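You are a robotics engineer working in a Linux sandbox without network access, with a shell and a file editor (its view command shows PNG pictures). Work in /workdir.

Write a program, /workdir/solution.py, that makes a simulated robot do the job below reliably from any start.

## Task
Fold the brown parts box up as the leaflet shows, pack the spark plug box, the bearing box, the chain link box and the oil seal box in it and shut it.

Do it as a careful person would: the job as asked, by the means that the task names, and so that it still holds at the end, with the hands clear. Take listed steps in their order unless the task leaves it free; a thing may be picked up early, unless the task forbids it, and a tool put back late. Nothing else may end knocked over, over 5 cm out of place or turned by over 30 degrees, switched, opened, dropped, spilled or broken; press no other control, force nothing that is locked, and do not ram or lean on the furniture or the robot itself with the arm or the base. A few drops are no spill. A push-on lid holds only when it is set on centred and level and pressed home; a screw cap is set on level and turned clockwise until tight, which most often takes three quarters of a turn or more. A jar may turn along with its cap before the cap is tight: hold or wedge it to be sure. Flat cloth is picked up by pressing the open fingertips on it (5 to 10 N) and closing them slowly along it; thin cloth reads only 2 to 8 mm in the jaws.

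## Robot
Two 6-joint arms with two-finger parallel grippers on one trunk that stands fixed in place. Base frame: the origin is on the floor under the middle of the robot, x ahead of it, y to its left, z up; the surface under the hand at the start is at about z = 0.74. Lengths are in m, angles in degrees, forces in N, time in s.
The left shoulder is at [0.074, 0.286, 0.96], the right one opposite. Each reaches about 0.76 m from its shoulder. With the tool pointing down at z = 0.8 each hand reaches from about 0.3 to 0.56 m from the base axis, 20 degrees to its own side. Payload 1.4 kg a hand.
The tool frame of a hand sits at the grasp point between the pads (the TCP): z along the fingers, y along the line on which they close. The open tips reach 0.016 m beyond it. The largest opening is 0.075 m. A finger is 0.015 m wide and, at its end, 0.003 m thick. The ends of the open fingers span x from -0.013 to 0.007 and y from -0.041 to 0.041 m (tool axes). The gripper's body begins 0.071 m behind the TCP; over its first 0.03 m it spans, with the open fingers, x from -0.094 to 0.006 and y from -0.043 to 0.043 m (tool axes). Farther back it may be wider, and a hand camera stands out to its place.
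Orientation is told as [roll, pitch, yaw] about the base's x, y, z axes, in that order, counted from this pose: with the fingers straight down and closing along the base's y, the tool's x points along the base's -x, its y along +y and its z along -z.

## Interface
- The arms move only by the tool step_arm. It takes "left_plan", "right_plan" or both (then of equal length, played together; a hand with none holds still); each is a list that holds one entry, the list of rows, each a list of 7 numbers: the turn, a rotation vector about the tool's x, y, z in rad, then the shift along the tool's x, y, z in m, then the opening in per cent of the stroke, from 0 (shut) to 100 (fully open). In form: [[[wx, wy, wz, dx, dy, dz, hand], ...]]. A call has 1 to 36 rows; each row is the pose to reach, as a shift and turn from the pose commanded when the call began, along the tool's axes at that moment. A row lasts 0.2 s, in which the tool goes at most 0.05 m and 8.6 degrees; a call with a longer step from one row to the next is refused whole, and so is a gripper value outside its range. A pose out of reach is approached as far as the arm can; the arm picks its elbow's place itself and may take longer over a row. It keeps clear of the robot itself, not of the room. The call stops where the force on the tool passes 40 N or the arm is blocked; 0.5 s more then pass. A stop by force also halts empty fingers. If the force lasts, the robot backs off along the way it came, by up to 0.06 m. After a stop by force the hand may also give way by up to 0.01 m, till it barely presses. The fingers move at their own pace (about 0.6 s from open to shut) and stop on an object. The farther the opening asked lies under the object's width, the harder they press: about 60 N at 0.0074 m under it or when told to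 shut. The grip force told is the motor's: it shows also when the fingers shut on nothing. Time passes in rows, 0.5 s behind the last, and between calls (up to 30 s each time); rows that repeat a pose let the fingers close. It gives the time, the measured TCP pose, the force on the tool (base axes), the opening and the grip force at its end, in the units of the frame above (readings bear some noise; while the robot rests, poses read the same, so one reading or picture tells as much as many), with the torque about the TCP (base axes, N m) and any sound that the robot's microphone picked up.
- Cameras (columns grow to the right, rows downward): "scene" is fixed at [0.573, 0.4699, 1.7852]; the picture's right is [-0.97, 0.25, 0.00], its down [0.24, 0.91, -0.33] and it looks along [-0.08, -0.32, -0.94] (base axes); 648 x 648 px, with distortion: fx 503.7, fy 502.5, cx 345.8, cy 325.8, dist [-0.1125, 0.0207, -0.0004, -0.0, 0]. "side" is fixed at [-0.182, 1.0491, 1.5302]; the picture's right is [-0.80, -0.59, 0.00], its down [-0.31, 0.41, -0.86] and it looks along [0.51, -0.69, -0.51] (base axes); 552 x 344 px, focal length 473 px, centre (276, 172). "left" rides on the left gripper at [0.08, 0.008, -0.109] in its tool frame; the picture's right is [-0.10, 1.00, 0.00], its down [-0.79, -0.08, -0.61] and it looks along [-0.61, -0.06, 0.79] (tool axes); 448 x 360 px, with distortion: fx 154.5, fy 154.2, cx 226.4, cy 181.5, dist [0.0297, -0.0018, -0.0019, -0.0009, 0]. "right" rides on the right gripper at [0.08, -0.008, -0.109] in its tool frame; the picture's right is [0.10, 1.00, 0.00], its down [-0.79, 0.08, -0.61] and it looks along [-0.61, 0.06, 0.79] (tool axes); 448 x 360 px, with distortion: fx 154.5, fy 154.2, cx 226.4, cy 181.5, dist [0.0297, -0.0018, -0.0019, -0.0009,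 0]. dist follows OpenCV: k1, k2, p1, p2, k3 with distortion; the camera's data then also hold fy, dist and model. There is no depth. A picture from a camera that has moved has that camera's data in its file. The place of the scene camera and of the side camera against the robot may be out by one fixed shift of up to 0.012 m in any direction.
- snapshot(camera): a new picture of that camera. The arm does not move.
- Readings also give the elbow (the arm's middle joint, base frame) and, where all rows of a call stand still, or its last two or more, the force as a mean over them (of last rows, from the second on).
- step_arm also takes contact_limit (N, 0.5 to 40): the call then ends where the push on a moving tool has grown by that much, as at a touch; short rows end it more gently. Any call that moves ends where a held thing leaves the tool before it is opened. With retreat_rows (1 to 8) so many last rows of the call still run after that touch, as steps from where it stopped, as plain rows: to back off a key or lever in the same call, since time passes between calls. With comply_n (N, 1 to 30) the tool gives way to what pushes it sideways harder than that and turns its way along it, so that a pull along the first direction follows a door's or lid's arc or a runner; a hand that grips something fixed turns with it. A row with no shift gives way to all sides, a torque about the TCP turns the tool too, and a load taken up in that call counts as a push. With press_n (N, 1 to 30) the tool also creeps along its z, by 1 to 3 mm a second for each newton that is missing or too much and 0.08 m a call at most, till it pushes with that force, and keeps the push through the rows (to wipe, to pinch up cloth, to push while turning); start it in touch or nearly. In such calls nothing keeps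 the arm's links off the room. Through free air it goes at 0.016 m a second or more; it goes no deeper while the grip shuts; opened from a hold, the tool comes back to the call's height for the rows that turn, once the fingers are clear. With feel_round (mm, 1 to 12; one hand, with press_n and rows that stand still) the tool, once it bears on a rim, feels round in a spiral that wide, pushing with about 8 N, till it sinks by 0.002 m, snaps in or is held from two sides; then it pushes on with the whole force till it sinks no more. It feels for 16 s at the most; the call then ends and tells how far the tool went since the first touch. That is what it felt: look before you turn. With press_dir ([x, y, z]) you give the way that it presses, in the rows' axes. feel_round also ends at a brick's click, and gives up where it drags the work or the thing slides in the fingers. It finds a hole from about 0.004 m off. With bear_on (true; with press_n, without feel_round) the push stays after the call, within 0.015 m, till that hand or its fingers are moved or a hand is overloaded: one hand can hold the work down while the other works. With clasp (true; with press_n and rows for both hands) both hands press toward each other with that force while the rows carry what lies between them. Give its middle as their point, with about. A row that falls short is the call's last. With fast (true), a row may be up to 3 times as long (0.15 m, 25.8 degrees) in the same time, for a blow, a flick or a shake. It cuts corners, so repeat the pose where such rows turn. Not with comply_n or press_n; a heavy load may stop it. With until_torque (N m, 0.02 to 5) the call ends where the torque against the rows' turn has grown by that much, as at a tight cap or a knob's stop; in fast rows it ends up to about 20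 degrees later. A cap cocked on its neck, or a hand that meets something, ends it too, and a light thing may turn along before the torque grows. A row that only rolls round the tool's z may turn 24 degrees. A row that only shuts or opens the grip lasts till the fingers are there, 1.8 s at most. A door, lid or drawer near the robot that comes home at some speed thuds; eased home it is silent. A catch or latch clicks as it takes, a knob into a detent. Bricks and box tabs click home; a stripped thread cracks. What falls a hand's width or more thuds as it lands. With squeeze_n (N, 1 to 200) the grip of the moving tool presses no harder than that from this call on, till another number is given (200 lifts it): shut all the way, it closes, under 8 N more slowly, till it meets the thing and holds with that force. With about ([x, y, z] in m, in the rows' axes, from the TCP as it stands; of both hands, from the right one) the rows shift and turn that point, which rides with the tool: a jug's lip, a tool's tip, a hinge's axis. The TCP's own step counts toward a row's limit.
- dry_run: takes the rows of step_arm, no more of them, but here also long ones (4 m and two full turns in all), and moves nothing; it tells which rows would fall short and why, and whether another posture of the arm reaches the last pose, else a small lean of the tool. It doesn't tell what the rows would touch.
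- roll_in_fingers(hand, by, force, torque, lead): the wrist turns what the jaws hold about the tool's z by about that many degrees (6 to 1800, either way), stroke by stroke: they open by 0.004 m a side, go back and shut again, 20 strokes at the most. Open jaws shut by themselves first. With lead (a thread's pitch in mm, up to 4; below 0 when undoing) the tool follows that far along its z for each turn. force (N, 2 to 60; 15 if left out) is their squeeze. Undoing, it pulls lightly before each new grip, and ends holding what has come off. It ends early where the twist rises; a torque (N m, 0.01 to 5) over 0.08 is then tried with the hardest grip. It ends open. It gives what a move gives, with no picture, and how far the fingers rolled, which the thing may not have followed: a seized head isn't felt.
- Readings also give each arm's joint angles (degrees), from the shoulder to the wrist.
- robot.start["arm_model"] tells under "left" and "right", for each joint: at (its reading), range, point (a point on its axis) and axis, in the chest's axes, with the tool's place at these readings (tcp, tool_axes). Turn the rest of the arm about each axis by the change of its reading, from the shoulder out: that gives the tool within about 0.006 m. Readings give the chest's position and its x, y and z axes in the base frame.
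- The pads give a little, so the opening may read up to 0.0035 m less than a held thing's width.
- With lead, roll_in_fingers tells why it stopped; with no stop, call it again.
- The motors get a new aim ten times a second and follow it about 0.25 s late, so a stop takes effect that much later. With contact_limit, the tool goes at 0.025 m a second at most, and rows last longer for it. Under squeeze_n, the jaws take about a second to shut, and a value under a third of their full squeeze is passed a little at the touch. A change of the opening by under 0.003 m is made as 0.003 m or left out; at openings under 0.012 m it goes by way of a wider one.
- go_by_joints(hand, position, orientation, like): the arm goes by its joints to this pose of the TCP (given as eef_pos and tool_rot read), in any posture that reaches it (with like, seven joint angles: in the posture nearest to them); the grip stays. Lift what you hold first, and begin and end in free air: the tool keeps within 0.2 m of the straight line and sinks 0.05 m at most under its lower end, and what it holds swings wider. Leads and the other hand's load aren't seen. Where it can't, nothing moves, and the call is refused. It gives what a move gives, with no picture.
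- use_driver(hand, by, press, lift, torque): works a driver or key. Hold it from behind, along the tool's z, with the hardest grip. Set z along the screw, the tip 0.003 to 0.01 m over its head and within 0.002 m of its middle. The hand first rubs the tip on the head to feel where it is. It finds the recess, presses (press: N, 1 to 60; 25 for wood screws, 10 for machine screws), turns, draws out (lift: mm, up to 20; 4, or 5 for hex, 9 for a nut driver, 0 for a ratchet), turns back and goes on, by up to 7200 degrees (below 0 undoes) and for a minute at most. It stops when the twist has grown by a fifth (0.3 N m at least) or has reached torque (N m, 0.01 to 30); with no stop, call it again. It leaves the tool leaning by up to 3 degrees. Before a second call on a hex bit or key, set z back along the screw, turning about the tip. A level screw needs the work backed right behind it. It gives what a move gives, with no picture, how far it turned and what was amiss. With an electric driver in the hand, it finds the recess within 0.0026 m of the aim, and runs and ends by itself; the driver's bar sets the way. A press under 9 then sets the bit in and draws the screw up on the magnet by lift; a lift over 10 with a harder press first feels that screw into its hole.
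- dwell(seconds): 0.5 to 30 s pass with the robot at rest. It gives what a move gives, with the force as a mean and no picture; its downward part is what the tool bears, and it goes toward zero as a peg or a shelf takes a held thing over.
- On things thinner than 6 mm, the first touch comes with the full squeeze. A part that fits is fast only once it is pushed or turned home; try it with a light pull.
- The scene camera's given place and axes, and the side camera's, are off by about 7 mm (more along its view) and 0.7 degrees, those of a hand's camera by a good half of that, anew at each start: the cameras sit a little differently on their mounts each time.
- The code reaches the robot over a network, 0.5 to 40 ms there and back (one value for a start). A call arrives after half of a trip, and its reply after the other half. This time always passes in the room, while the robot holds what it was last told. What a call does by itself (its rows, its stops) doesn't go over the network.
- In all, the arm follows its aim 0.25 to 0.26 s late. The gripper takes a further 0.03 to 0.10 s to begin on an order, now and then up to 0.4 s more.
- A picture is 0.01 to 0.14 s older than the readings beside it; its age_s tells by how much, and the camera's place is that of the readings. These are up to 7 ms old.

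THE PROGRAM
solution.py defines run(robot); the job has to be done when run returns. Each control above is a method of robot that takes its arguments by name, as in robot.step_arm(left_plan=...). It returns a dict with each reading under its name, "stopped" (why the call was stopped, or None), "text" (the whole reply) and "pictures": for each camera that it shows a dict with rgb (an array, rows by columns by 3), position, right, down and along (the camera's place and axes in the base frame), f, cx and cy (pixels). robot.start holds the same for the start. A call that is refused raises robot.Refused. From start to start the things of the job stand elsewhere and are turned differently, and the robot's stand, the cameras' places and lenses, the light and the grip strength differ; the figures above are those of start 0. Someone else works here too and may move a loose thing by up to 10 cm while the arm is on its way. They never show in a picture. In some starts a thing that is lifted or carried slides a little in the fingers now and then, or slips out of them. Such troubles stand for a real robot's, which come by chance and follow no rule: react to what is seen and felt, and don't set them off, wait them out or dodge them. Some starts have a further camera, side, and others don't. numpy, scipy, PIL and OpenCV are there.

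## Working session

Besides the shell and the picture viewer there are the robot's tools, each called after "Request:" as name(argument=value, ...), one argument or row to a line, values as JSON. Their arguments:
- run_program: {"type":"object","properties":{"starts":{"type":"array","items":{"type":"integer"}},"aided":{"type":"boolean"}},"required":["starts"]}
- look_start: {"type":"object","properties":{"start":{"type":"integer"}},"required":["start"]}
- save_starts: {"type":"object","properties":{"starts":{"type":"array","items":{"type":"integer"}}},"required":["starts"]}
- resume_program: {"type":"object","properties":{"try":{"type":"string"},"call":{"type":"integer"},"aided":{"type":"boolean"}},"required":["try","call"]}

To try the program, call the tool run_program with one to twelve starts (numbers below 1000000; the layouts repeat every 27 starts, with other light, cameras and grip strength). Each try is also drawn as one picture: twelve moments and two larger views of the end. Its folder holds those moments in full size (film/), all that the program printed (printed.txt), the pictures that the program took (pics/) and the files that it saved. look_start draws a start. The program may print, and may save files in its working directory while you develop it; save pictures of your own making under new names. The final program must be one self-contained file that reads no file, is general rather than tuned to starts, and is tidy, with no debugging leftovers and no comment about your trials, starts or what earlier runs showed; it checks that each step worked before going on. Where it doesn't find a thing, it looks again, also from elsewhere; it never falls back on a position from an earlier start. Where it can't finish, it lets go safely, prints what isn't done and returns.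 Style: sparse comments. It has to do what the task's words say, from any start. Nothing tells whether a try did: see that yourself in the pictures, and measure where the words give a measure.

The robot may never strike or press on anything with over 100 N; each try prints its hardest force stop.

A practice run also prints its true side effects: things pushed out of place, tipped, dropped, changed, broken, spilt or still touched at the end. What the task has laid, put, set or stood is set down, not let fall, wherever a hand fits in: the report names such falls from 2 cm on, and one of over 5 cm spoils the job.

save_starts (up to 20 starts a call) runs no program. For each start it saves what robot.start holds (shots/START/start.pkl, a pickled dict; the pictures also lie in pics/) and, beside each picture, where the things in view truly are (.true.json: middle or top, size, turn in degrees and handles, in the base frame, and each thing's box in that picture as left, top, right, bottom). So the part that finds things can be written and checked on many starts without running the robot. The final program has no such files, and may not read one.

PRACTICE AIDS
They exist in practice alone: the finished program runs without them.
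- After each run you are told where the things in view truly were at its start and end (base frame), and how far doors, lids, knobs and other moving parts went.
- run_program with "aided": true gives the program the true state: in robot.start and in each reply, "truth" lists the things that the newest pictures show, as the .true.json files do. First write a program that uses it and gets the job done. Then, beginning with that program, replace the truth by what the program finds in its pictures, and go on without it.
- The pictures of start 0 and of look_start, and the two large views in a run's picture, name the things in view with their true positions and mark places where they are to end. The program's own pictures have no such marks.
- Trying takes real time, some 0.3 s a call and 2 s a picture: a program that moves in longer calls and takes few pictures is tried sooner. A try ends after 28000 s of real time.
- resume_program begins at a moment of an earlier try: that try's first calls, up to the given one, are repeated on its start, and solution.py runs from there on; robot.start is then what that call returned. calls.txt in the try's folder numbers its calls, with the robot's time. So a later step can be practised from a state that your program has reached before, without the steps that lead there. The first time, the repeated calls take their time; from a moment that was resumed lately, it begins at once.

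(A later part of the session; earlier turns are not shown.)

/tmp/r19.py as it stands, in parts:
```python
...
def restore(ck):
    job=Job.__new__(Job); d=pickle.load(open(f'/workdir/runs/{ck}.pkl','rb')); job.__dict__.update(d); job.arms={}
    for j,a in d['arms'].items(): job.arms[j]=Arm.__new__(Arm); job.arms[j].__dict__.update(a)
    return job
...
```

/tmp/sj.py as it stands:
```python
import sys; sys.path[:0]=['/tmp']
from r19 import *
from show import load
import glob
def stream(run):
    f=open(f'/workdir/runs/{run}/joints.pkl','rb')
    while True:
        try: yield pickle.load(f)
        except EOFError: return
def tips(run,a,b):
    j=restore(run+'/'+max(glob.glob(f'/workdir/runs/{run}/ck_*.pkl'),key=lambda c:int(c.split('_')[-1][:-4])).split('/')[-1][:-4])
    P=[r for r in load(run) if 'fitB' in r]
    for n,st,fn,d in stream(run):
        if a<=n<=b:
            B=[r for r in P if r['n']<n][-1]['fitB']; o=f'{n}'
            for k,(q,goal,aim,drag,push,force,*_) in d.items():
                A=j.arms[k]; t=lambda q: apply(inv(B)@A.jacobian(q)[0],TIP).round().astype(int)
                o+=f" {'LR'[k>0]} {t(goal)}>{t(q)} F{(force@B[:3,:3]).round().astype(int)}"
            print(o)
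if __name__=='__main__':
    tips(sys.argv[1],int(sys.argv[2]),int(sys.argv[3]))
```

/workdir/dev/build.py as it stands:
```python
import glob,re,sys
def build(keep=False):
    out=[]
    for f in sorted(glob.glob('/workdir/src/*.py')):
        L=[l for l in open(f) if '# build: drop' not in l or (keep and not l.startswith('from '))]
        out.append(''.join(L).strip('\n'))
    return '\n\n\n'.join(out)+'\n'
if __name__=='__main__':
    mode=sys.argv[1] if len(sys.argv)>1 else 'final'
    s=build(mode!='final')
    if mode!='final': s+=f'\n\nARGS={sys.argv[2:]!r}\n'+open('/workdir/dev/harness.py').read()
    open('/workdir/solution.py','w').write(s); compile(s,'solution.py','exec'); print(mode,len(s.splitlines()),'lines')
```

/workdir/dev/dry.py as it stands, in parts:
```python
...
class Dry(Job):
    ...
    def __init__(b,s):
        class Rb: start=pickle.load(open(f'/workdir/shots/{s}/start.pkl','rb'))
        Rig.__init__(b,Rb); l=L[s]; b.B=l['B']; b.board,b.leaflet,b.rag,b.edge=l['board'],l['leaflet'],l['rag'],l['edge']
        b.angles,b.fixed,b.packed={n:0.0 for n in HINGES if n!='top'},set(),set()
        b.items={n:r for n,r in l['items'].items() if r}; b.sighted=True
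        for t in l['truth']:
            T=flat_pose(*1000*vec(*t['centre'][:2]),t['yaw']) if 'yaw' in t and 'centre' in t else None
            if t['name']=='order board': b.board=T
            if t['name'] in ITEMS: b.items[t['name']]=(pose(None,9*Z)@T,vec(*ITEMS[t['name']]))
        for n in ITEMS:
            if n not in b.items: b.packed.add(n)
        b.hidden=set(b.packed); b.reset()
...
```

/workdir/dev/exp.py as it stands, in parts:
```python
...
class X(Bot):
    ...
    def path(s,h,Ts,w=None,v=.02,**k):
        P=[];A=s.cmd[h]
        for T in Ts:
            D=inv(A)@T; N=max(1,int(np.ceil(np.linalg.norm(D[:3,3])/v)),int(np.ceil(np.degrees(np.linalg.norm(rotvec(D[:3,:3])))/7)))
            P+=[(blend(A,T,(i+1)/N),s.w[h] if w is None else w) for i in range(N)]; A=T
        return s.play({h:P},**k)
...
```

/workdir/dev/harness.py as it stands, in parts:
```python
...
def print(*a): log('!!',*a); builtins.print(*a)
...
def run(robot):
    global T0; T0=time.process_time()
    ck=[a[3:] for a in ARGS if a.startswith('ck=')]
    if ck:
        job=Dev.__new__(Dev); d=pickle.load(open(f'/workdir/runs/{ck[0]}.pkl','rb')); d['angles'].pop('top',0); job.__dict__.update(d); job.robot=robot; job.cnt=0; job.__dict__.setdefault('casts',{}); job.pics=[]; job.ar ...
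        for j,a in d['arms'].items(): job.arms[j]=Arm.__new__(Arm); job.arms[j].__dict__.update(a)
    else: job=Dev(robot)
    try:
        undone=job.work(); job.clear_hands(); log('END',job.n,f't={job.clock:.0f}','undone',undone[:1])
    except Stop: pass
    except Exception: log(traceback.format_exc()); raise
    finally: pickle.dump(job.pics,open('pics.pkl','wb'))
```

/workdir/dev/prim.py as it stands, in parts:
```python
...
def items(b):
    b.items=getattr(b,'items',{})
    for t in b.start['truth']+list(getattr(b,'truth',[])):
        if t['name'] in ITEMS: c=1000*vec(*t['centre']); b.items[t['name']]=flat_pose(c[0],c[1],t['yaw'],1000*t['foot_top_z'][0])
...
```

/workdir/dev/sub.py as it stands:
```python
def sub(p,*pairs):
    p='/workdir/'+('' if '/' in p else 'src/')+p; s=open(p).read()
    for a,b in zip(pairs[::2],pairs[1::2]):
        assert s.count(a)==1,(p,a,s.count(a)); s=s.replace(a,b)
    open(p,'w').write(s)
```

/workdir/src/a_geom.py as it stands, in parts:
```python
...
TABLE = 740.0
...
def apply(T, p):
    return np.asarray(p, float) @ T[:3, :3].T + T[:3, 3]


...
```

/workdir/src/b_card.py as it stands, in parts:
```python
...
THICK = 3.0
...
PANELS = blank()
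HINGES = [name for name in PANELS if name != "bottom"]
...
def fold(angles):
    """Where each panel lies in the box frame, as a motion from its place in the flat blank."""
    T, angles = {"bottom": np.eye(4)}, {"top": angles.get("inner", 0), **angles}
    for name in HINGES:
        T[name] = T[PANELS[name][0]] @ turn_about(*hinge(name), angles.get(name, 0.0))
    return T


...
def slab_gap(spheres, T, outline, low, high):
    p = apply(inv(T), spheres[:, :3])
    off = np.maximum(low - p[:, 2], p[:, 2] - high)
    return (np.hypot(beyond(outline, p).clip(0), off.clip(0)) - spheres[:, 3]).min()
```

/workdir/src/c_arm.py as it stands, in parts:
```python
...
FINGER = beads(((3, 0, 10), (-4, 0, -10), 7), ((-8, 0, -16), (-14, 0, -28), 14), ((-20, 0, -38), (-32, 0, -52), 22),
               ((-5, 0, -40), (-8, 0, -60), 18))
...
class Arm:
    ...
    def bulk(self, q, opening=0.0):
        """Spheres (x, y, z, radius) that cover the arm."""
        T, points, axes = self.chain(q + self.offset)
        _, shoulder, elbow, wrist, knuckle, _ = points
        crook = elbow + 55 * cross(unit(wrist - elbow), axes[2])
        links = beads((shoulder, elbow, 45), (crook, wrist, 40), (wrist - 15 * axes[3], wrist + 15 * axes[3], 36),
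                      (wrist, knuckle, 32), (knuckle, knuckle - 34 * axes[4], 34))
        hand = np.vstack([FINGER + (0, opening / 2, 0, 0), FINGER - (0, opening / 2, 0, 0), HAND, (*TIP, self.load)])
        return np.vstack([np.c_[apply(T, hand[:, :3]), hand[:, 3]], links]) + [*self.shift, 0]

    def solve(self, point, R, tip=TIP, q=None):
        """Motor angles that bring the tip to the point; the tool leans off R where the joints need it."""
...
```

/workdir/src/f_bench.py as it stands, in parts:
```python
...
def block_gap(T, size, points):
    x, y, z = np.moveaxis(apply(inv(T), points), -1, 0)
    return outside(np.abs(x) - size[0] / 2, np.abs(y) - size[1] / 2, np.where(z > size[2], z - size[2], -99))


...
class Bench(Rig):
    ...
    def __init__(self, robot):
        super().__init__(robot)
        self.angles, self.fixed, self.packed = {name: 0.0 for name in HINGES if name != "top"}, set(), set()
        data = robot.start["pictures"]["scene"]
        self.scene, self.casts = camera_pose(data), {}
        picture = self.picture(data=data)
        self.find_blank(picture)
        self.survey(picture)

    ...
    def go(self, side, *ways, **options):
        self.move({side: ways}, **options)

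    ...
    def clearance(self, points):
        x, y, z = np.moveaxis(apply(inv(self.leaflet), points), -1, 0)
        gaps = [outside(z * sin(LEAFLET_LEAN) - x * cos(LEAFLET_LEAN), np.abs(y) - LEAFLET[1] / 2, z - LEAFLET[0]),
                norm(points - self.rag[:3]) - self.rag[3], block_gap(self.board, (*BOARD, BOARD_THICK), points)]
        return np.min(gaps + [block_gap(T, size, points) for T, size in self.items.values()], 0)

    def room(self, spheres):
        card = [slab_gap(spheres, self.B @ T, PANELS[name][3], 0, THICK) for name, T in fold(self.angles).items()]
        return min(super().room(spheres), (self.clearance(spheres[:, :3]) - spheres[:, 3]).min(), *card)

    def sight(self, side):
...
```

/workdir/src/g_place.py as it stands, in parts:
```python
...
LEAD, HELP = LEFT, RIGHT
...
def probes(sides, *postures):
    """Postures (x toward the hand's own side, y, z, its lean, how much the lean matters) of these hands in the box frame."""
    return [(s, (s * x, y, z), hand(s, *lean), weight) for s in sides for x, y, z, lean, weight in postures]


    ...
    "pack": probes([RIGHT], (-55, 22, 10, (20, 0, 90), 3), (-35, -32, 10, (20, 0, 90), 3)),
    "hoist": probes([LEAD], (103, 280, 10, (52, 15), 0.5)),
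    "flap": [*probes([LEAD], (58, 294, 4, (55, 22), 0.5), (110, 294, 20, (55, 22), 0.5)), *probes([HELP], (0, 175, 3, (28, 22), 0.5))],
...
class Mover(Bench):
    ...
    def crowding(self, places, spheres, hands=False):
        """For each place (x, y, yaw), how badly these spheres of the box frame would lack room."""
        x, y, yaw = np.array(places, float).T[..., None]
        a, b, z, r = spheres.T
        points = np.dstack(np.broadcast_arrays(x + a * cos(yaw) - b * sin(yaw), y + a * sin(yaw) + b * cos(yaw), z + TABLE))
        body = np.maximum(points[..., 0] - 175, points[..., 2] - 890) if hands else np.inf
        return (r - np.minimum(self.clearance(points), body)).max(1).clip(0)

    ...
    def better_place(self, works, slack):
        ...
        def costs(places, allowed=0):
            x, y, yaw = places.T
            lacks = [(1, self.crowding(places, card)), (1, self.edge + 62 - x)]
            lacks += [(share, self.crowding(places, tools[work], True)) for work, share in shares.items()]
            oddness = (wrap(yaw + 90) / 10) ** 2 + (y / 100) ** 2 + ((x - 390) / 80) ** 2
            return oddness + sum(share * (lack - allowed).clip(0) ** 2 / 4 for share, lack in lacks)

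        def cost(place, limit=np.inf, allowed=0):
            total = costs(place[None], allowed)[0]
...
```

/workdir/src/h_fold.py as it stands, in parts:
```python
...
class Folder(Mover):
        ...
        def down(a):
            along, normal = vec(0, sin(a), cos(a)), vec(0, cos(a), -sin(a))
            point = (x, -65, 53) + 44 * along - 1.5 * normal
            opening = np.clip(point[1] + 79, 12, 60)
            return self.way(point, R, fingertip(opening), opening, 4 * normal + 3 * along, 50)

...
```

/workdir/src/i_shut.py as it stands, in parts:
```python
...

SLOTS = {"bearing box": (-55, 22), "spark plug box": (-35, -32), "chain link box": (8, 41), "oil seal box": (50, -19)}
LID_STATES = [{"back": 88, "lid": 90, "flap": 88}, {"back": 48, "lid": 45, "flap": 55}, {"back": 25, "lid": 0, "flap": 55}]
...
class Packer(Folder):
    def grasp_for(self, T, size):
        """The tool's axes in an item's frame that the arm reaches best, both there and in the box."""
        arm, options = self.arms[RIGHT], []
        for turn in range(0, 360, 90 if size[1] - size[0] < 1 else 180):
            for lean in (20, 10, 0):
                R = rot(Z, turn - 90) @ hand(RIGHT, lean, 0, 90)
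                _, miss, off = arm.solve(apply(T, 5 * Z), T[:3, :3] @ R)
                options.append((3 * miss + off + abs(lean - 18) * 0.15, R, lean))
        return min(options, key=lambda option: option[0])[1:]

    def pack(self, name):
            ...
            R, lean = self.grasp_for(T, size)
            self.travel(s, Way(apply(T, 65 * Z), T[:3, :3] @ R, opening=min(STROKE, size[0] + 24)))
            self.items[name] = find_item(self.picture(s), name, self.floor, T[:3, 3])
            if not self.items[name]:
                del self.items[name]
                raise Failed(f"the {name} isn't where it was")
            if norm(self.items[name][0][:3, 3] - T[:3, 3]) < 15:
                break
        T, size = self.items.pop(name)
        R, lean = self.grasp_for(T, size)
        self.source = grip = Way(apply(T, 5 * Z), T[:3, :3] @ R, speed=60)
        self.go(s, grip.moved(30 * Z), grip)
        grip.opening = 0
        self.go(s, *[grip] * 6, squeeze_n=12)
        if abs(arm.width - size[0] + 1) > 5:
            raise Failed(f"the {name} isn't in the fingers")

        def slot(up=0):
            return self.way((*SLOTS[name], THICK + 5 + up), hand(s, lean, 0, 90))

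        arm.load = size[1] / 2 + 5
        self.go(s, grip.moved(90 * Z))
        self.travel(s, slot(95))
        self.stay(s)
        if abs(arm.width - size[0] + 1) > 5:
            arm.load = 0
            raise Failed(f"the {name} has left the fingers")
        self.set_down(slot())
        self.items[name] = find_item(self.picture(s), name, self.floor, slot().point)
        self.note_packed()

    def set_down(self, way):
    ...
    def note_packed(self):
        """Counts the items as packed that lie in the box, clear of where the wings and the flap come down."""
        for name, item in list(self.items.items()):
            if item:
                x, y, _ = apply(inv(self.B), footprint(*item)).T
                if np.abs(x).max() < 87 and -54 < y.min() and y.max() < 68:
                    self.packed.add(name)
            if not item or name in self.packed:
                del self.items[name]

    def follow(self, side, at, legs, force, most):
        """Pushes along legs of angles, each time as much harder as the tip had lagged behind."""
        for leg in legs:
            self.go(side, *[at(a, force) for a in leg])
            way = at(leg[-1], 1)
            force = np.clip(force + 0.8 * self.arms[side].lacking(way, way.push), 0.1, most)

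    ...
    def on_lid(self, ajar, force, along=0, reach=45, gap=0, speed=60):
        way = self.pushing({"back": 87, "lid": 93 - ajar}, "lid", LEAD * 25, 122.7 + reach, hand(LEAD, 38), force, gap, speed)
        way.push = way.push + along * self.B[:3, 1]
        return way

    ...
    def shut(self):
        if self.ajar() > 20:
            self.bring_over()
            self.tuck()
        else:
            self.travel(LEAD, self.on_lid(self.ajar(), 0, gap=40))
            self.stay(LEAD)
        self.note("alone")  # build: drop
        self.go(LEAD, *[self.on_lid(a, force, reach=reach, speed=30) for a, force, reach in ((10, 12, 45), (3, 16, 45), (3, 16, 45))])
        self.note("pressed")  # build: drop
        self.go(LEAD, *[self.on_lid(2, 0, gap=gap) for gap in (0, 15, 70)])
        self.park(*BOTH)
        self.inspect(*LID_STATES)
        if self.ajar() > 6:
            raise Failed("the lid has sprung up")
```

```bash
cd /workdir; PYTHONPATH=dev python - <<'E'
from sub import sub
sub('c_arm.py', "(knuckle, knuckle - 34 * axes[4], 34))", "(knuckle + 22 * axes[4], knuckle - 34 * axes[4], 34))")
sub('f_bench.py', "        return np.min(gaps + [block_gap(T, size, points) for T, size in self.items.values()], 0)",
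 "        return np.min(gaps + [block_gap(T, size, points) for T, size in self.items.values() if T[2, 3] != TABLE + THICK], 0)")
sub('g_place.py', """            lacks += [(share, self.crowding(places, tools[work], True)) for work, share in shares.items()]
""", """            lacks += [(share, self.crowding(places, tools[work], True)) for work, share in shares.items()]
            if "pack" in shares:
                # The raised lid must not hang over the small boxes.
                lacks.append((shares["pack"], self.crowding(places, card * (1, 1, 0, 0) + (0, 0, 42, 32))))
""")
sub('i_shut.py', '''SLOTS = {"bearing box": (-55, 22), "spark plug box": (-35, -32), "chain link box": (8, 41), "oil seal box": (50, -19)}''',
 '''SLOTS = {"bearing box": (-50, 22), "spark plug box": (-33, -32), "chain link box": (10, 41), "oil seal box": (49, -19)}''',
 """                _, miss, off = arm.solve(apply(T, 5 * Z), T[:3, :3] @ R)
                options.append((3 * miss + off + abs(lean - 18) * 0.15, R, lean))
""", """                q, miss, off = arm.solve(apply(T, 5 * Z), T[:3, :3] @ R)
                lack = max(0, 8 - self.card_gap(arm.bulk(q, size[0] + 24)[2 * len(FINGER):]))
                options.append((3 * miss + off + lack + abs(lean - 18) * 0.15, R, lean))
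""",
 """        self.go(LEAD, *[self.on_lid(a, force, reach=reach, speed=30) for a, force, reach in ((10, 12, 45), (3, 16, 45), (3, 16, 45))])
""", """        flush = -2 - 2 * self.attempt
        self.follow(LEAD, lambda a, force: self.on_lid(a, force, speed=30), [(6,), (2,), (flush,), (flush, flush)], 10, 22)
""", "self.on_lid(2, 0, gap=gap)", "self.on_lid(0, 0, gap=gap)")
sub('f_bench.py', """    def room(self, spheres):
        card = [slab_gap(spheres, self.B @ T, PANELS[name][3], 0, THICK) for name, T in fold(self.angles).items()]
        return min(super().room(spheres), (self.clearance(spheres[:, :3]) - spheres[:, 3]).min(), *card)
""", """    def card_gap(self, spheres):
        return min(slab_gap(spheres, self.B @ T, PANELS[name][3], 0, THICK) for name, T in fold(self.angles).items())

    def room(self, spheres):
        return min(super().room(spheres), (self.clearance(spheres[:, :3]) - spheres[:, 3]).min(), self.card_gap(spheres))
""")
E
cat > /tmp/l7.py <<'E'
import sys; sys.path[:0]=['/tmp']
from sj import *
run=sys.argv[1]; N=[int(a) for a in sys.argv[2:]]
cks=sorted(glob.glob(f'/workdir/runs/{run}/ck_*.pkl'),key=lambda c:int(c.split('_')[-1][:-4]))
for n,st,fn,d in stream(run):
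    if n in N:
        j=restore(run+'/'+[c for c in cks if int(c.split('_')[-1][:-4])<n][-1].split('/')[-1][:-4])
        for s in d:
            S=j.arms[s].bulk(d[s][1]); c=j.clearance(S[:,:3])-S[:,3]; k=c.argmin(); print(n,fn,s,c[k].round(),k,len(S),S[k].round(),'rag',j.rag.round(),'board',j.board[:2,3],'leaf',j.leaflet[:2,3])
E
python /tmp/l7.py 078_start23 378 401 424; python /tmp/l7.py 078_start9 440 463
```

```text
378 play -1 173.0 25 90 [455. 312. 979.  22.] rag [ 874. -183.  740.  115.] board [ 499.5 -258. ] leaf [582.  500.5]
401 play -1 171.0 25 90 [458. 312. 978.  22.] rag [ 874. -183.  740.  115.] board [ 499.5 -258. ] leaf [582.  500.5]
424 play -1 168.0 25 90 [460. 311. 978.  22.] rag [ 874. -183.  740.  115.] board [ 499.5 -258. ] leaf [582.  500.5]
440 play -1 198.0 41 90 [550. 216. 972.  17.] rag [ 920. -211.  740.  115.] board [ 538.  -252.5] leaf [720.5 486.5]
463 play -1 198.0 41 90 [551. 213. 972.  17.] rag [ 920. -211.  740.  115.] board [ 538.  -252.5] leaf [720.5 486.5]
```

```bash
cd /workdir; python /tmp/l7.py 078_start23 379 380 402 403 404 405 425 426; python /tmp/l7.py 078_start9 441 442 464 465; dev/lc 078_start23 394 428 | cut -c1-90
```

```text
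379 play -1 51.0 0 90 [528. 327. 823.   7.] rag [ 874. -183.  740.  115.] board [ 499.5 -258. ] leaf [582.  500.5]
402 play -1 48.0 0 90 [529. 327. 820.   7.] rag [ 874. -183.  740.  115.] board [ 499.5 -258. ] leaf [582.  500.5]
405 play 1 69.0 63 90 [472. -61. 824.  21.] rag [ 874. -183.  740.  115.] board [ 499.5 -258. ] leaf [582.  500.5]
425 play -1 45.0 0 90 [532. 324. 819.   7.] rag [ 874. -183.  740.  115.] board [ 499.5 -258. ] leaf [582.  500.5]
441 play -1 46.0 41 90 [660. 283. 862.  17.] rag [ 920. -211.  740.  115.] board [ 538.  -252.5] leaf [720.5 486.5]
464 play -1 44.0 41 90 [661. 278. 863.  17.] rag [ 920. -211.  740.  115.] board [ 538.  -252.5] leaf [720.5 486.5]
 396 crease box(323,109,-64) err(7,5,-1.4) back=3/3 flap=55/58 Lbe=89/90 Lw=96/95 Rbe=88/8
396 t=665 cpu=98 FOLD THE RIGHT WING
 400 stay box(323,109,-65) err(7,5,-1.5) back=2/3 flap=56/58 Lbe=89/90 Lw=95/95 Rbe=88/89
 near things -10 call 401
 404 hoist box(323,110,-64) err(7,6,-1.4) back=13/14 flap=55/58 Lbe=89/90 Lw=95/95 Rbe=87/
 408 stay box(322,110,-64) err(7,6,-1.2) back=13/14 flap=55/58 Lbe=89/90 Lw=95/95 Rbe=87/8
 lean off 408 right 12
 lean off 410 right 11
 lean off 411 right 11
 lean off 412 right 11
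 lean off 413 right 11
 lean off 414 right 11
 lean off 415 right 11
 419 crease box(323,110,-65) err(6,6,-0.9) back=3/3 flap=55/58 Lbe=89/90 Lw=95/95 Rbe=87/8
419 t=708 cpu=105 SHUT THE LID
 423 stay box(323,109,-65) err(6,6,-1.1) back=2/3 flap=55/58 Lbe=89/90 Lw=95/95 Rbe=87/89 
 near things -13 call 424
 427 hoist box(323,109,-65) err(6,6,-1.0) back=13/14 flap=55/58 Lbe=89/90 Lw=95/95 Rbe=87/
```

```bash
cd /workdir; PYTHONPATH=dev python - <<'E'
from sub import sub
sub('g_place.py', '''probes([LEAD], (103, 280, 10, (52, 15), 0.5)),''', '''probes([LEAD], (103, 280, 10, (52, 15), 0.5), (58, 235, 130, (52, 15), 0.2)),''')
sub('f_bench.py', """        self.angles, self.fixed, self.packed = {name: 0.0 for name in HINGES if name != "top"}, set(), set()
""", """        self.angles = {name: 0.0 for name in HINGES if name != "top"}
        self.fixed, self.laid, self.packed = set(), set(), set()
""")
sub('i_shut.py', """        T, size = self.items.pop(name)
""", """        T, size = self.items.pop(name)
        self.laid.discard(name)
""", """        self.set_down(slot())
""", """        self.set_down(slot())
        self.laid.add(name)
""", '''        """Counts the items as packed that lie in the box, clear of where the wings and the flap come down."""
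        for name, item in list(self.items.items()):
            if item:
''', '''        """Counts the items as packed that were set down clear of where the wings and the flap come in."""
        for name, item in list(self.items.items()):
            if item and (name in self.laid or self.attempt > 1):
''')
E
sed -i "s/b.angles,b.fixed,b.packed={n:0.0 for n in HINGES if n!='top'},set(),set()/b.angles,b.fixed,b.packed,b.laid={n:0.0 for n in HINGES if n!='top'},set(),set(),set()/" dev/dry.py
sed -i "s/job.__dict__.setdefault('casts',{});/job.__dict__.setdefault('casts',{}); job.__dict__.setdefault('laid',set());/" dev/harness.py
OMP_NUM_THREADS=1 timeout 570 python dev/dry.py 5 26 23 21 7 24 1 3 10 6 9 2
```

```text
5 prepare(460,216,-94) fold_ea(448,164,-89) fold_ea(360,152,-79) lean14@R:fold_ear raise_b(388,156,-67) pack(320,144,-90) crease(280,112,-78) crease(276,136,-76) shut(360,152,-74) 90s
26 prepare(452,180,-89) roll_fr(452,184,-104) fold_ea(360,172,-90) pack(340,120,-80) crease(340,144,-80) near0@R:crease shut(360,112,-84) 75s
23 prepare(464,72,-90) fold_ea(380,-16,-70) raise_b(388,0,-65) crease(344,-44,-94) lean16@L:crease crease(320,-24,-64) near-3@L:hoist 53s
21 prepare(460,152,-96) fold_ea(364,116,-86) raise_b(380,128,-77) pack(364,112,-90) crease(360,108,-100) lean23@L:crease lean23@L:hoist shut(368,120,-80) 55s
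7 prepare(460,136,-94) fold_ea(368,96,-90) crease(340,96,-84) 33s
24 prepare(452,192,-94) roll_fr(440,188,-108) fold_ea(360,136,-90) crease(320,104,-84) shut(368,120,-86) 54s
1 prepare(460,64,-90) fold_ea(380,-20,-73) near3@L:raise_back crease(272,0,-72) shut(352,0,-74) 35s
3 prepare(460,80,-88) fold_ea(376,48,-76) raise_b(384,64,-72) crease(280,48,-72) shut(356,80,-76) near3@L:bring_over 34s
10 prepare(460,112,-90) fold_ea(376,48,-77) crease(336,16,-84) crease(320,32,-74) near1@L:hoist shut(364,32,-78) 34s
6 prepare(460,96,-90) fold_ea(356,48,-98) crease(280,64,-96) shut(364,64,-74) 26s
9 prepare(460,48,-90) fold_ea(380,32,-90) crease(380,-32,-80) crease(364,0,-79) near2@L:hoist 31s
2 prepare(460,128,-96) fold_ea(368,96,-90) crease(360,56,-82) 35s
```

```bash
cd /workdir; python dev/build.py dev; grep -n "laid" src/*.py | head
```

```text
dev 1950 lines
src/f_bench.py:69:        self.fixed, self.laid, self.packed = set(), set(), set()
src/i_shut.py:40:        self.laid.discard(name)
src/i_shut.py:60:        self.laid.add(name)
src/i_shut.py:78:            if item and (name in self.laid or self.attempt > 1):
```

Request:
run_program(
  starts=[26,24,21,1,3,10],
  aided=true,
)

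```text
start 26: the program ran to its end; ended at 803 s after 448 calls; force stops 0; side effects: none; picture: runs/079_start26/film.png
truly, at the start (base frame, m): brown parts box middle [0.444, 0.197, 0.741], turned -102.0 degrees; spark plug box middle [0.507, -0.187, 0.76], turned 25.0 degrees; brown parts box inside top [0.446, 0.197, 0.743], turned -102.0 degrees; bearing box middle [0.584, -0.151, 0.758], turned 25.0 degrees; chain link box middle [0.459, -0.081, 0.758], turned 25.0 degrees; oil seal box middle [0.536, -0.046, 0.757], turned 25.0 degrees; brown parts box front wall middle [0.349, 0.218, 0.741], turned to -0.0 degrees (shut 90.0, open 0.0); brown parts box wall top middle [0.321, 0.224, 0.741], turned to -0.0 degrees (shut 90.0, open 0.0); brown parts box inner wall middle [0.293, 0.23, 0.741], turned to -0.0 degrees (shut 90.0, open 0.0); brown parts box right front ear middle [0.323, 0.099, 0.741], turned to -0.0 degrees (shut 90.0, open 0.0); brown parts box right side middle [0.418, 0.078, 0.741], turned to 0.0 degrees (shut 90.0, open 0.0); brown parts box left front ear middle [0.375, 0.337, 0.741], turned to -0.0 degrees (shut 90.0, open 0.0); brown parts box left side middle [0.47, 0.317, 0.741], turned to 0.0 degrees (shut 90.0, open 0.0); brown parts box back wall middle [0.539, 0.177, 0.741], turned to -0.0 degrees (shut 90.0, open 0.0); brown parts box right back ear middle [0.513, 0.058, 0.741], turned to 0.0 degrees (shut 90.0, open 0.0); brown parts box left back ear middle [0.565, 0.296, 0.741], turned to 0.0 degrees (shut 90.0, open 0.0)
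truly, at the end (base frame, m): brown parts box middle [0.387, 0.116, 0.741], turned -83.0 degrees; brown parts box inside top [0.388, 0.116, 0.743], turned -83.0 degrees; bearing box middle [0.405, 0.166, 0.752], turned 96.0 degrees; oil seal box middle [0.374, 0.069, 0.751], turned 7.0 degrees; brown parts box left front ear middle [0.311, 0.175, 0.767], turned to 89.6 degrees (shut 90.0, open 0.0); brown parts box left side middle [0.375, 0.212, 0.767], turned to 90.0 degrees (shut 90.0, open 0.0); brown parts box left lid wing middle [0.381, 0.207, 0.77], turned to 95.1 degrees (shut 90.0, open 0.0); brown parts box wall top middle [0.319, 0.108, 0.793], turned to 87.7 degrees (shut 90.0, open 0.0); brown parts box front wall middle [0.315, 0.108, 0.767], turned to 89.4 degrees (shut 90.0, open 0.0); brown parts box inner wall middle [0.322, 0.108, 0.768], turned to 91.5 degrees (shut 90.0, open 0.0); brown parts box left back ear middle [0.446, 0.192, 0.767], turned to 90.3 degrees (shut 90.0, open 0.0); brown parts box lid flap middle [0.327, 0.109, 0.765], turned to 84.7 degrees (shut 90.0, open 0.0); brown parts box lid middle [0.394, 0.117, 0.789], turned to 95.0 degrees (shut 90.0, open 0.0); brown parts box back wall middle [0.459, 0.125, 0.767], turned to 87.8 degrees (shut 90.0, open 0.0); brown parts box right front ear middle [0.327, 0.042, 0.766], turned to 89.6 degrees (shut 90.0, open 0.0); brown parts box right lid wing middle [0.402, 0.027, 0.77], turned to 94.8 degrees (shut 90.0, open 0.0)
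truly, parts that move: brown parts box front wall turns from 90 (shut) to 0 (open) degrees: -0 at the start, -0.1 to 90.5 on the way, 89.4 at the end; brown parts box wall top turns from 90 (shut) to 0 (open) degrees: -0 at the start, -0 to 98 on the way, 87.7 at the end; brown parts box inner wall turns from 90 (shut) to 0 (open) degrees: -0 at the start, -0 to 108.3 on the way, 91.5 at the end; brown parts box right front ear turns from 90 (shut) to 0 (open) degrees: -0 at the start, -75.6 to 158.6 on the way, 89.6 at the end; brown parts box right side turns from 90 (shut) to 0 (open) degrees: 0 at the start, 0 to 160.3 on the way, 91.5 at the end; brown parts box left front ear turns from 90 (shut) to 0 (open) degrees: -0 at the start, -78.2 to 155.6 on the way, 89.6 at the end; brown parts box left side turns from 90 (shut) to 0 (open) degrees: 0 at the start, 0 to 161 on the way, 90 at the end; brown parts box back wall turns from 90 (shut) to 0 (open) degrees: -0 at the start, -1.1 to 90.5 on the way, 87.8 at the end

start 24: the program ran to its end; ended at 810 s after 479 calls; force stops 0; side effects: none; picture: runs/079_start24/film.png
truly, at the start (base frame, m): brown parts box middle [0.42, 0.266, 0.741], turned -108.0 degrees; spark plug box middle [0.521, -0.109, 0.76], turned 148.0 degrees; brown parts box inside top [0.422, 0.265, 0.743], turned -108.0 degrees; bearing box middle [0.449, -0.064, 0.758], turned 148.0 degrees; chain link box middle [0.46, -0.208, 0.758], turned 148.0 degrees; oil seal box middle [0.388, -0.163, 0.757], turned 148.0 degrees; brown parts box right front ear middle [0.289, 0.18, 0.741], turned to -0.0 degrees (shut 90.0, open 0.0); brown parts box right side middle [0.382, 0.15, 0.741], turned to 0.0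 degrees (shut 90.0, open 0.0); brown parts box front wall middle [0.328, 0.296, 0.741], turned to -0.0 degrees (shut 90.0, open 0.0); brown parts box wall top middle [0.3, 0.305, 0.741], turned to -0.0 degrees (shut 90.0, open 0.0); brown parts box inner wall middle [0.273, 0.314, 0.741], turned to -0.0 degrees (shut 90.0, open 0.0); brown parts box right back ear middle [0.474, 0.12, 0.741], turned to 0.0 degrees (shut 90.0, open 0.0); order board middle [0.452, -0.135, 0.744], turned 148.0 degrees; brown parts box back wall middle [0.513, 0.235, 0.741], turned to -0.0 degrees (shut 90.0, open 0.0); brown parts box left front ear middle [0.366, 0.412, 0.741], turned to -0.0 degrees (shut 90.0, open 0.0); brown parts box right lid wing middle [0.568, 0.1, 0.741], turned to 0.0 degrees (shut 90.0, open 0.0)
truly, at the end (base frame, m): brown parts box middle [0.375, 0.113, 0.741], turned -81.0 degrees; spark plug box middle [0.339, 0.139, 0.754], turned -171.0 degrees; brown parts box inside top [0.376, 0.113, 0.743], turned -81.0 degrees; bearing box middle [0.388, 0.162, 0.752], turned -171.0 degrees; chain link box middle [0.416, 0.109, 0.752], turned -171.0 degrees; oil seal box middle [0.365, 0.06, 0.751], turned -171.0 degrees; brown parts box left side middle [0.359, 0.208, 0.767], turned to 90.4 degrees (shut 90.0, open 0.0); brown parts box left lid wing middle [0.365, 0.203, 0.77], turned to 94.3 degrees (shut 90.0, open 0.0); brown parts box left front ear middle [0.296, 0.168, 0.767], turned to 89.6 degrees (shut 90.0, open 0.0); brown parts box wall top middle [0.307, 0.102, 0.793], turned to 83.6 degrees (shut 90.0, open 0.0); brown parts box left back ear middle [0.431, 0.191, 0.767], turned to 89.5 degrees (shut 90.0, open 0.0); brown parts box inner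 wall middle [0.311, 0.102, 0.768], turned to 95.5 degrees (shut 90.0, open 0.0); brown parts box front wall middle [0.304, 0.101, 0.767], turned to 89.5 degrees (shut 90.0, open 0.0); brown parts box lid middle [0.382, 0.114, 0.789], turned to 95.1 degrees (shut 90.0, open 0.0); brown parts box lid flap middle [0.315, 0.103, 0.765], turned to 84.6 degrees (shut 90.0, open 0.0); brown parts box back wall middle [0.446, 0.125, 0.767], turned to 87.7 degrees (shut 90.0, open 0.0)
truly, parts that move: brown parts box right front ear turns from 90 (shut) to 0 (open) degrees: -0 at the start, -76.4 to 157.7 on the way, 89.6 at the end; brown parts box right side turns from 90 (shut) to 0 (open) degrees: 0 at the start, 0 to 160.5 on the way, 91.5 at the end; brown parts box front wall turns from 90 (shut) to 0 (open) degrees: -0 at the start, -0 to 90.6 on the way, 89.5 at the end; brown parts box wall top turns from 90 (shut) to 0 (open) degrees: -0 at the start, -0 to 98.1 on the way, 83.6 at the end; brown parts box inner wall turns from 90 (shut) to 0 (open) degrees: -0 at the start, -0 to 110 on the way, 95.5 at the end; brown parts box right back ear turns from 90 (shut) to 0 (open) degrees: 0 at the start, -76.4 to 155.1 on the way, 89.5 at the end; brown parts box back wall turns from 90 (shut) to 0 (open) degrees: -0 at the start, -1.1 to 90.5 on the way, 87.7 at the end; brown parts box left front ear turns from 90 (shut) to 0 (open) degrees: -0 at the start, -78.8 to 153.1 on the way, 89.6 at the end

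start 21: the program ran to its end; ended at 830 s after 503 calls; force stops 0; side effects: none; picture: runs/079_start21/film.png
truly, at the start (base frame, m): brown parts box middle [0.449, 0.241, 0.741], turned 2.0 degrees; spark plug box middle [0.333, -0.181, 0.76], turned -17.0 degrees; brown parts box inside top [0.449, 0.243, 0.743], turned 2.0 degrees; bearing box middle [0.414, -0.206, 0.758], turned -17.0 degrees; chain link box middle [0.367, -0.07, 0.758], turned -17.0 degrees; oil seal box middle [0.449, -0.096, 0.757], turned -17.0 degrees; brown parts box left front ear middle [0.33, 0.14, 0.741], turned to -0.0 degrees (shut 90.0, open 0.0); brown parts box left side middle [0.327, 0.237, 0.741], turned to 0.0 degrees (shut 90.0, open 0.0); order board middle [0.393, -0.139, 0.744], turned -17.0 degrees; brown parts box front wall middle [0.452, 0.144, 0.741], turned to -0.0 degrees (shut 90.0, open 0.0); brown parts box wall top middle [0.453, 0.115, 0.741], turned to -0.0 degrees (shut 90.0, open 0.0); brown parts box inner wall middle [0.454, 0.087, 0.741], turned to -0.0 degrees (shut 90.0, open 0.0); brown parts box left back ear middle [0.324, 0.334, 0.741], turned to 0.0 degrees (shut 90.0, open 0.0); brown parts box back wall middle [0.445, 0.339, 0.741], turned to -0.0 degrees (shut 90.0, open 0.0); brown parts box right front ear middle [0.574, 0.148, 0.741], turned to -0.0 degrees (shut 90.0, open 0.0); brown parts box right side middle [0.571, 0.245, 0.741], turned to 0.0 degrees (shut 90.0, open 0.0)
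truly, at the end (base frame, m): brown parts box middle [0.359, 0.118, 0.741], turned -79.0 degrees; spark plug box middle [0.327, 0.14, 0.754], turned 11.0 degrees; brown parts box inside top [0.361, 0.118, 0.743], turned -79.0 degrees; chain link box middle [0.402, 0.117, 0.752], turned 12.0 degrees; oil seal box middle [0.352, 0.061, 0.751], turned 11.0 degrees; brown parts box left side middle [0.341, 0.213, 0.767], turned to 90.0 degrees (shut 90.0, open 0.0); brown parts box left lid wing middle [0.347, 0.208, 0.77], turned to 93.9 degrees (shut 90.0, open 0.0); brown parts box left front ear middle [0.279, 0.171, 0.767], turned to 89.6 degrees (shut 90.0, open 0.0); brown parts box wall top middle [0.292, 0.105, 0.793], turned to 86.0 degrees (shut 90.0, open 0.0); brown parts box left back ear middle [0.414, 0.198, 0.767], turned to 89.5 degrees (shut 90.0, open 0.0); brown parts box lid middle [0.366, 0.119, 0.789], turned to 95.1 degrees (shut 90.0, open 0.0); brown parts box inner wall middle [0.296, 0.106, 0.768], turned to 93.2 degrees (shut 90.0, open 0.0); brown parts box front wall middle [0.289, 0.104, 0.767], turned to 89.5 degrees (shut 90.0, open 0.0); brown parts box lid flap middle [0.3, 0.107, 0.765], turned to 84.6 degrees (shut 90.0, open 0.0); order board middle [0.393, -0.139, 0.744], turned -17.0 degrees; brown parts box back wall middle [0.43, 0.132, 0.767], turned to 87.7 degrees (shut 90.0, open 0.0)
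truly, parts that move: brown parts box left front ear turns from 90 (shut) to 0 (open) degrees: -0 at the start, -78.6 to 154.4 on the way, 89.6 at the end; brown parts box left side turns from 90 (shut) to 0 (open) degrees: 0 at the start, 0 to 161.1 on the way, 90 at the end; brown parts box front wall turns from 90 (shut) to 0 (open) degrees: -0 at the start, -0 to 90.6 on the way, 89.5 at the end; brown parts box wall top turns from 90 (shut) to 0 (open) degrees: -0 at the start, -0 to 98.1 on the way, 86 at the end; brown parts box inner wall turns from 90 (shut) to 0 (open) degrees: -0 at the start, -0 to 110.3 on the way, 93.2 at the end; brown parts box left back ear turns from 90 (shut) to 0 (open) degrees: 0 at the start, -78.5 to 158 on the way, 89.5 at the end; brown parts box back wall turns from 90 (shut) to 0 (open) degrees: -0 at the start, -1.1 to 90.5 on the way, 87.7 at the end; brown parts box right front ear turns from 90 (shut) to 0 (open) degrees: -0 at the start, -74 to 162 on the way, 89.6 at the end
lay the blank ready: the arm stopped: out of reach

start 1: the program ran to its end; ended at 931 s after 557 calls; force stops 0; side effects: none; picture: runs/079_start1/film.png
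truly, at the start (base frame, m): brown parts box middle [0.382, 0.021, 0.741], turned -78.0 degrees; spark plug box middle [0.407, -0.291, 0.76], turned -31.0 degrees; brown parts box inside top [0.383, 0.021, 0.743], turned -78.0 degrees; bearing box middle [0.48, -0.334, 0.758], turned -31.0 degrees; chain link box middle [0.466, -0.191, 0.758], turned -31.0 degrees; oil seal box middle [0.539, -0.235, 0.757], turned -31.0 degrees; brown parts box front wall middle [0.286, 0.001, 0.741], turned to -0.0 degrees (shut 90.0, open 0.0); brown parts box wall top middle [0.258, -0.005, 0.741], turned to -0.0 degrees (shut 90.0, open 0.0); brown parts box inner wall middle [0.231, -0.011, 0.741], turned to -0.0 degrees (shut 90.0, open 0.0); brown parts box left front ear middle [0.261, 0.12, 0.741], turned to -0.0 degrees (shut 90.0, open 0.0); brown parts box right front ear middle [0.312, -0.119, 0.741], turned to -0.0 degrees (shut 90.0, open 0.0); brown parts box left side middle [0.356, 0.14, 0.741], turned to 0.0 degrees (shut 90.0, open 0.0); order board middle [0.475, -0.264, 0.744], turned -31.0 degrees; brown parts box right side middle [0.407, -0.098, 0.741], turned to 0.0 degrees (shut 90.0, open 0.0); brown parts box back wall middle [0.477, 0.041, 0.741], turned to -0.0 degrees (shut 90.0, open 0.0); brown parts box left back ear middle [0.451, 0.161, 0.741], turned to 0.0 degrees (shut 90.0, open 0.0)
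truly, at the end (base frame, m): brown parts box middle [0.347, -0.002, 0.741], turned -71.0 degrees; brown parts box inside top [0.349, -0.002, 0.743], turned -71.0 degrees; oil seal box middle [0.345, -0.056, 0.751], turned 19.0 degrees; brown parts box right front ear middle [0.305, -0.088, 0.766], turned to 89.6 degrees (shut 90.0, open 0.0); order board middle [0.475, -0.264, 0.744], turned -31.0 degrees; brown parts box left side middle [0.316, 0.089, 0.767], turned to 89.5 degrees (shut 90.0, open 0.0); brown parts box left lid wing middle [0.321, 0.084, 0.77], turned to 94.5 degrees (shut 90.0, open 0.0); brown parts box right side middle [0.379, -0.093, 0.767], turned to 91.5 degrees (shut 90.0, open 0.0); brown parts box right lid wing middle [0.38, -0.087, 0.77], turned to 95.2 degrees (shut 90.0, open 0.0); brown parts box wall top middle [0.283, -0.025, 0.793], turned to 88.3 degrees (shut 90.0, open 0.0); brown parts box left back ear middle [0.39, 0.084, 0.767], turned to 89.6 degrees (shut 90.0, open 0.0); brown parts box left front ear middle [0.261, 0.039, 0.767], turned to 89.6 degrees (shut 90.0, open 0.0); brown parts box front wall middle [0.28, -0.026, 0.767], turned to 89.4 degrees (shut 90.0, open 0.0); brown parts box inner wall middle [0.286, -0.024, 0.768], turned to 90.9 degrees (shut 90.0, open 0.0); brown parts box lid flap middle [0.29, -0.023, 0.765], turned to 87.2 degrees (shut 90.0, open 0.0); brown parts box lid middle [0.352, -0.001, 0.789], turned to 92.9 degrees (shut 90.0, open 0.0)
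truly, parts that move: brown parts box front wall turns from 90 (shut) to 0 (open) degrees: -0 at the start, -0 to 90.5 on the way, 89.4 at the end; brown parts box wall top turns from 90 (shut) to 0 (open) degrees: -0 at the start, -0 to 98 on the way, 88.3 at the end; brown parts box inner wall turns from 90 (shut) to 0 (open) degrees: -0 at the start, -0 to 110.3 on the way, 90.9 at the end; brown parts box left front ear turns from 90 (shut) to 0 (open) degrees: -0 at the start, -78.9 to 158.3 on the way, 89.6 at the end; brown parts box right front ear turns from 90 (shut) to 0 (open) degrees: -0 at the start, -77.6 to 156.5 on the way, 89.6 at the end; brown parts box left side turns from 90 (shut) to 0 (open) degrees: 0 at the start, 0 to 161.4 on the way, 89.5 at the end; brown parts box right side turns from 90 (shut) to 0 (open) degrees: 0 at the start, 0 to 160.8 on the way, 91.5 at the end; brown parts box back wall turns from 90 (shut) to 0 (open) degrees: -0 at the start, -1.1 to 90.5 on the way, 89.9 at the end
shut the lid: the wings haven't gone in
fold the lid's flap: the box isn't seen
shut the lid: the wings haven't gone in

start 3: the program ran to its end; ended at 728 s after 449 calls; force stops 0; side effects: none; picture: runs/079_start3/film.png
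truly, at the start (base frame, m): brown parts box middle [0.398, 0.111, 0.741], turned -75.0 degrees; spark plug box middle [0.404, -0.151, 0.76], turned 172.0 degrees; brown parts box inside top [0.399, 0.112, 0.743], turned -75.0 degrees; bearing box middle [0.32, -0.139, 0.758], turned 172.0 degrees; chain link box middle [0.387, -0.266, 0.758], turned 172.0 degrees; oil seal box middle [0.303, -0.254, 0.757], turned 172.0 degrees; order board middle [0.351, -0.202, 0.744], turned 172.0 degrees; brown parts box front wall middle [0.304, 0.086, 0.741], turned to -0.0 degrees (shut 90.0, open 0.0); brown parts box wall top middle [0.276, 0.078, 0.741], turned to -0.0 degrees (shut 90.0, open 0.0); brown parts box inner wall middle [0.248, 0.071, 0.741], turned to -0.0 degrees (shut 90.0, open 0.0); brown parts box right front ear middle [0.335, -0.032, 0.741], turned to -0.0 degrees (shut 90.0, open 0.0); brown parts box right side middle [0.429, -0.007, 0.741], turned to 0.0 degrees (shut 90.0, open 0.0); brown parts box left front ear middle [0.272, 0.204, 0.741], turned to -0.0 degrees (shut 90.0, open 0.0); brown parts box left side middle [0.366, 0.229, 0.741], turned to 0.0 degrees (shut 90.0, open 0.0); brown parts box back wall middle [0.492, 0.136, 0.741], turned to -0.0 degrees (shut 90.0, open 0.0); brown parts box right back ear middle [0.523, 0.018, 0.741], turned to 0.0 degrees (shut 90.0, open 0.0)
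truly, at the end (base frame, m): brown parts box middle [0.355, 0.048, 0.741], turned -75.0 degrees; spark plug box middle [0.317, 0.069, 0.754], turned -166.0 degrees; brown parts box inside top [0.356, 0.049, 0.743], turned -75.0 degrees; bearing box middle [0.363, 0.102, 0.752], turned -166.0 degrees; oil seal box middle [0.35, -0.005, 0.751], turned -166.0 degrees; order board middle [0.351, -0.202, 0.744], turned 172.0 degrees; brown parts box left side middle [0.33, 0.142, 0.767], turned to 89.8 degrees (shut 90.0, open 0.0); brown parts box left lid wing middle [0.336, 0.137, 0.772], turned to 94.0 degrees (shut 90.0, open 0.0); brown parts box left front ear middle [0.272, 0.096, 0.767], turned to 89.6 degrees (shut 90.0, open 0.0); brown parts box left back ear middle [0.404, 0.131, 0.767], turned to 90.0 degrees (shut 90.0, open 0.0); brown parts box wall top middle [0.288, 0.031, 0.793], turned to 89.7 degrees (shut 90.0, open 0.0); brown parts box lid middle [0.361, 0.05, 0.791], turned to 93.6 degrees (shut 90.0, open 0.0); brown parts box right front ear middle [0.305, -0.033, 0.766], turned to 89.6 degrees (shut 90.0, open 0.0); brown parts box lid flap middle [0.296, 0.033, 0.768], turned to 86.1 degrees (shut 90.0, open 0.0); brown parts box inner wall middle [0.292, 0.032, 0.767], turned to 89.5 degrees (shut 90.0, open 0.0); brown parts box front wall middle [0.285, 0.03, 0.767], turned to 89.4 degrees (shut 90.0, open 0.0)
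truly, parts that move: brown parts box front wall turns from 90 (shut) to 0 (open) degrees: -0 at the start, -0 to 90.6 on the way, 89.4 at the end; brown parts box wall top turns from 90 (shut) to 0 (open) degrees: -0 at the start, -0 to 97.6 on the way, 89.7 at the end; brown parts box inner wall turns from 90 (shut) to 0 (open) degrees: -0 at the start, -0 to 108.7 on the way, 89.5 at the end; brown parts box right front ear turns from 90 (shut) to 0 (open) degrees: -0 at the start, -74.1 to 160.1 on the way, 89.6 at the end; brown parts box right side turns from 90 (shut) to 0 (open) degrees: 0 at the start, 0 to 159.8 on the way, 91.5 at the end; brown parts box left front ear turns from 90 (shut) to 0 (open) degrees: -0 at the start, -78.9 to 157.8 on the way, 89.6 at the end; brown parts box left side turns from 90 (shut) to 0 (open) degrees: 0 at the start, 0 to 161.2 on the way, 89.8 at the end; brown parts box back wall turns from 90 (shut) to 0 (open) degrees: -0 at the start, -1.2 to 90.5 on the way, 87.7 at the end

start 10: the program ran to its end; ended at 718 s after 443 calls; force stops 0; side effects: none; picture: runs/079_start10/film.png
truly, at the start (base frame, m): brown parts box middle [0.438, 0.142, 0.741], turned -123.0 degrees; spark plug box middle [0.523, -0.195, 0.76], turned 129.0 degrees; brown parts box inside top [0.439, 0.141, 0.743], turned -123.0 degrees; bearing box middle [0.469, -0.128, 0.758], turned 129.0 degrees; chain link box middle [0.432, -0.267, 0.758], turned 129.0 degrees; oil seal box middle [0.379, -0.201, 0.757], turned 129.0 degrees; brown parts box right front ear middle [0.289, 0.094, 0.741], turned to -0.0 degrees (shut 90.0, open 0.0); brown parts box right side middle [0.371, 0.04, 0.741], turned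 to 0.0 degrees (shut 90.0, open 0.0); brown parts box front wall middle [0.357, 0.195, 0.741], turned to -0.0 degrees (shut 90.0, open 0.0); brown parts box wall top middle [0.332, 0.211, 0.741], turned to -0.0 degrees (shut 90.0, open 0.0); brown parts box inner wall middle [0.309, 0.227, 0.741], turned to -0.0 degrees (shut 90.0, open 0.0); brown parts box right back ear middle [0.452, -0.013, 0.741], turned to 0.0 degrees (shut 90.0, open 0.0); order board middle [0.449, -0.196, 0.744], turned 129.0 degrees; brown parts box back wall middle [0.519, 0.089, 0.741], turned to -0.0 degrees (shut 90.0, open 0.0); brown parts box left front ear middle [0.423, 0.298, 0.741], turned to -0.0 degrees (shut 90.0, open 0.0); brown parts box right lid wing middle [0.538, -0.057, 0.741], turned to 0.0 degrees (shut 90.0, open 0.0)
truly, at the end (base frame, m): brown parts box middle [0.379, 0.038, 0.741], turned -74.0 degrees; spark plug box middle [0.342, 0.06, 0.754], turned -164.0 degrees; brown parts box inside top [0.381, 0.039, 0.743], turned -74.0 degrees; bearing box middle [0.389, 0.093, 0.752], turned 104.0 degrees; brown parts box left side middle [0.353, 0.131, 0.767], turned to 89.9 degrees (shut 90.0, open 0.0); brown parts box left lid wing middle [0.359, 0.127, 0.77], turned to 93.9 degrees (shut 90.0, open 0.0); brown parts box left front ear middle [0.295, 0.085, 0.767], turned to 89.6 degrees (shut 90.0, open 0.0); order board middle [0.449, -0.197, 0.744], turned 129.0 degrees; brown parts box left back ear middle [0.426, 0.122, 0.767], turned to 90.3 degrees (shut 90.0, open 0.0); brown parts box right front ear middle [0.331, -0.044, 0.766], turned to 89.6 degrees (shut 90.0, open 0.0); brown parts box wall top middle [0.313, 0.02, 0.793], turned to 81.7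 degrees (shut 90.0, open 0.0); brown parts box lid middle [0.386, 0.04, 0.789], turned to 95.1 degrees (shut 90.0, open 0.0); brown parts box inner wall middle [0.317, 0.021, 0.768], turned to 97.4 degrees (shut 90.0, open 0.0); brown parts box front wall middle [0.31, 0.019, 0.767], turned to 89.5 degrees (shut 90.0, open 0.0); brown parts box lid flap middle [0.321, 0.022, 0.765], turned to 84.7 degrees (shut 90.0, open 0.0); brown parts box right side middle [0.405, -0.054, 0.767], turned to 91.5 degrees (shut 90.0, open 0.0)
truly, parts that move: brown parts box right front ear turns from 90 (shut) to 0 (open) degrees: -0 at the start, -77.9 to 156.6 on the way, 89.6 at the end; brown parts box right side turns from 90 (shut) to 0 (open) degrees: 0 at the start, 0 to 160.9 on the way, 91.5 at the end; brown parts box front wall turns from 90 (shut) to 0 (open) degrees: -0 at the start, -0 to 90.5 on the way, 89.5 at the end; brown parts box wall top turns from 90 (shut) to 0 (open) degrees: -0 at the start, -0 to 97.9 on the way, 81.7 at the end; brown parts box inner wall turns from 90 (shut) to 0 (open) degrees: -0 at the start, -0 to 110.2 on the way, 97.4 at the end; brown parts box right back ear turns from 90 (shut) to 0 (open) degrees: 0 at the start, -77.9 to 156.7 on the way, 90 at the end; brown parts box back wall turns from 90 (shut) to 0 (open) degrees: -0 at the start, -1.1 to 90.5 on the way, 87.8 at the end; brown parts box left front ear turns from 90 (shut) to 0 (open) degrees: -0 at the start, -77.7 to 154.9 on the way, 89.6 at the end
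```

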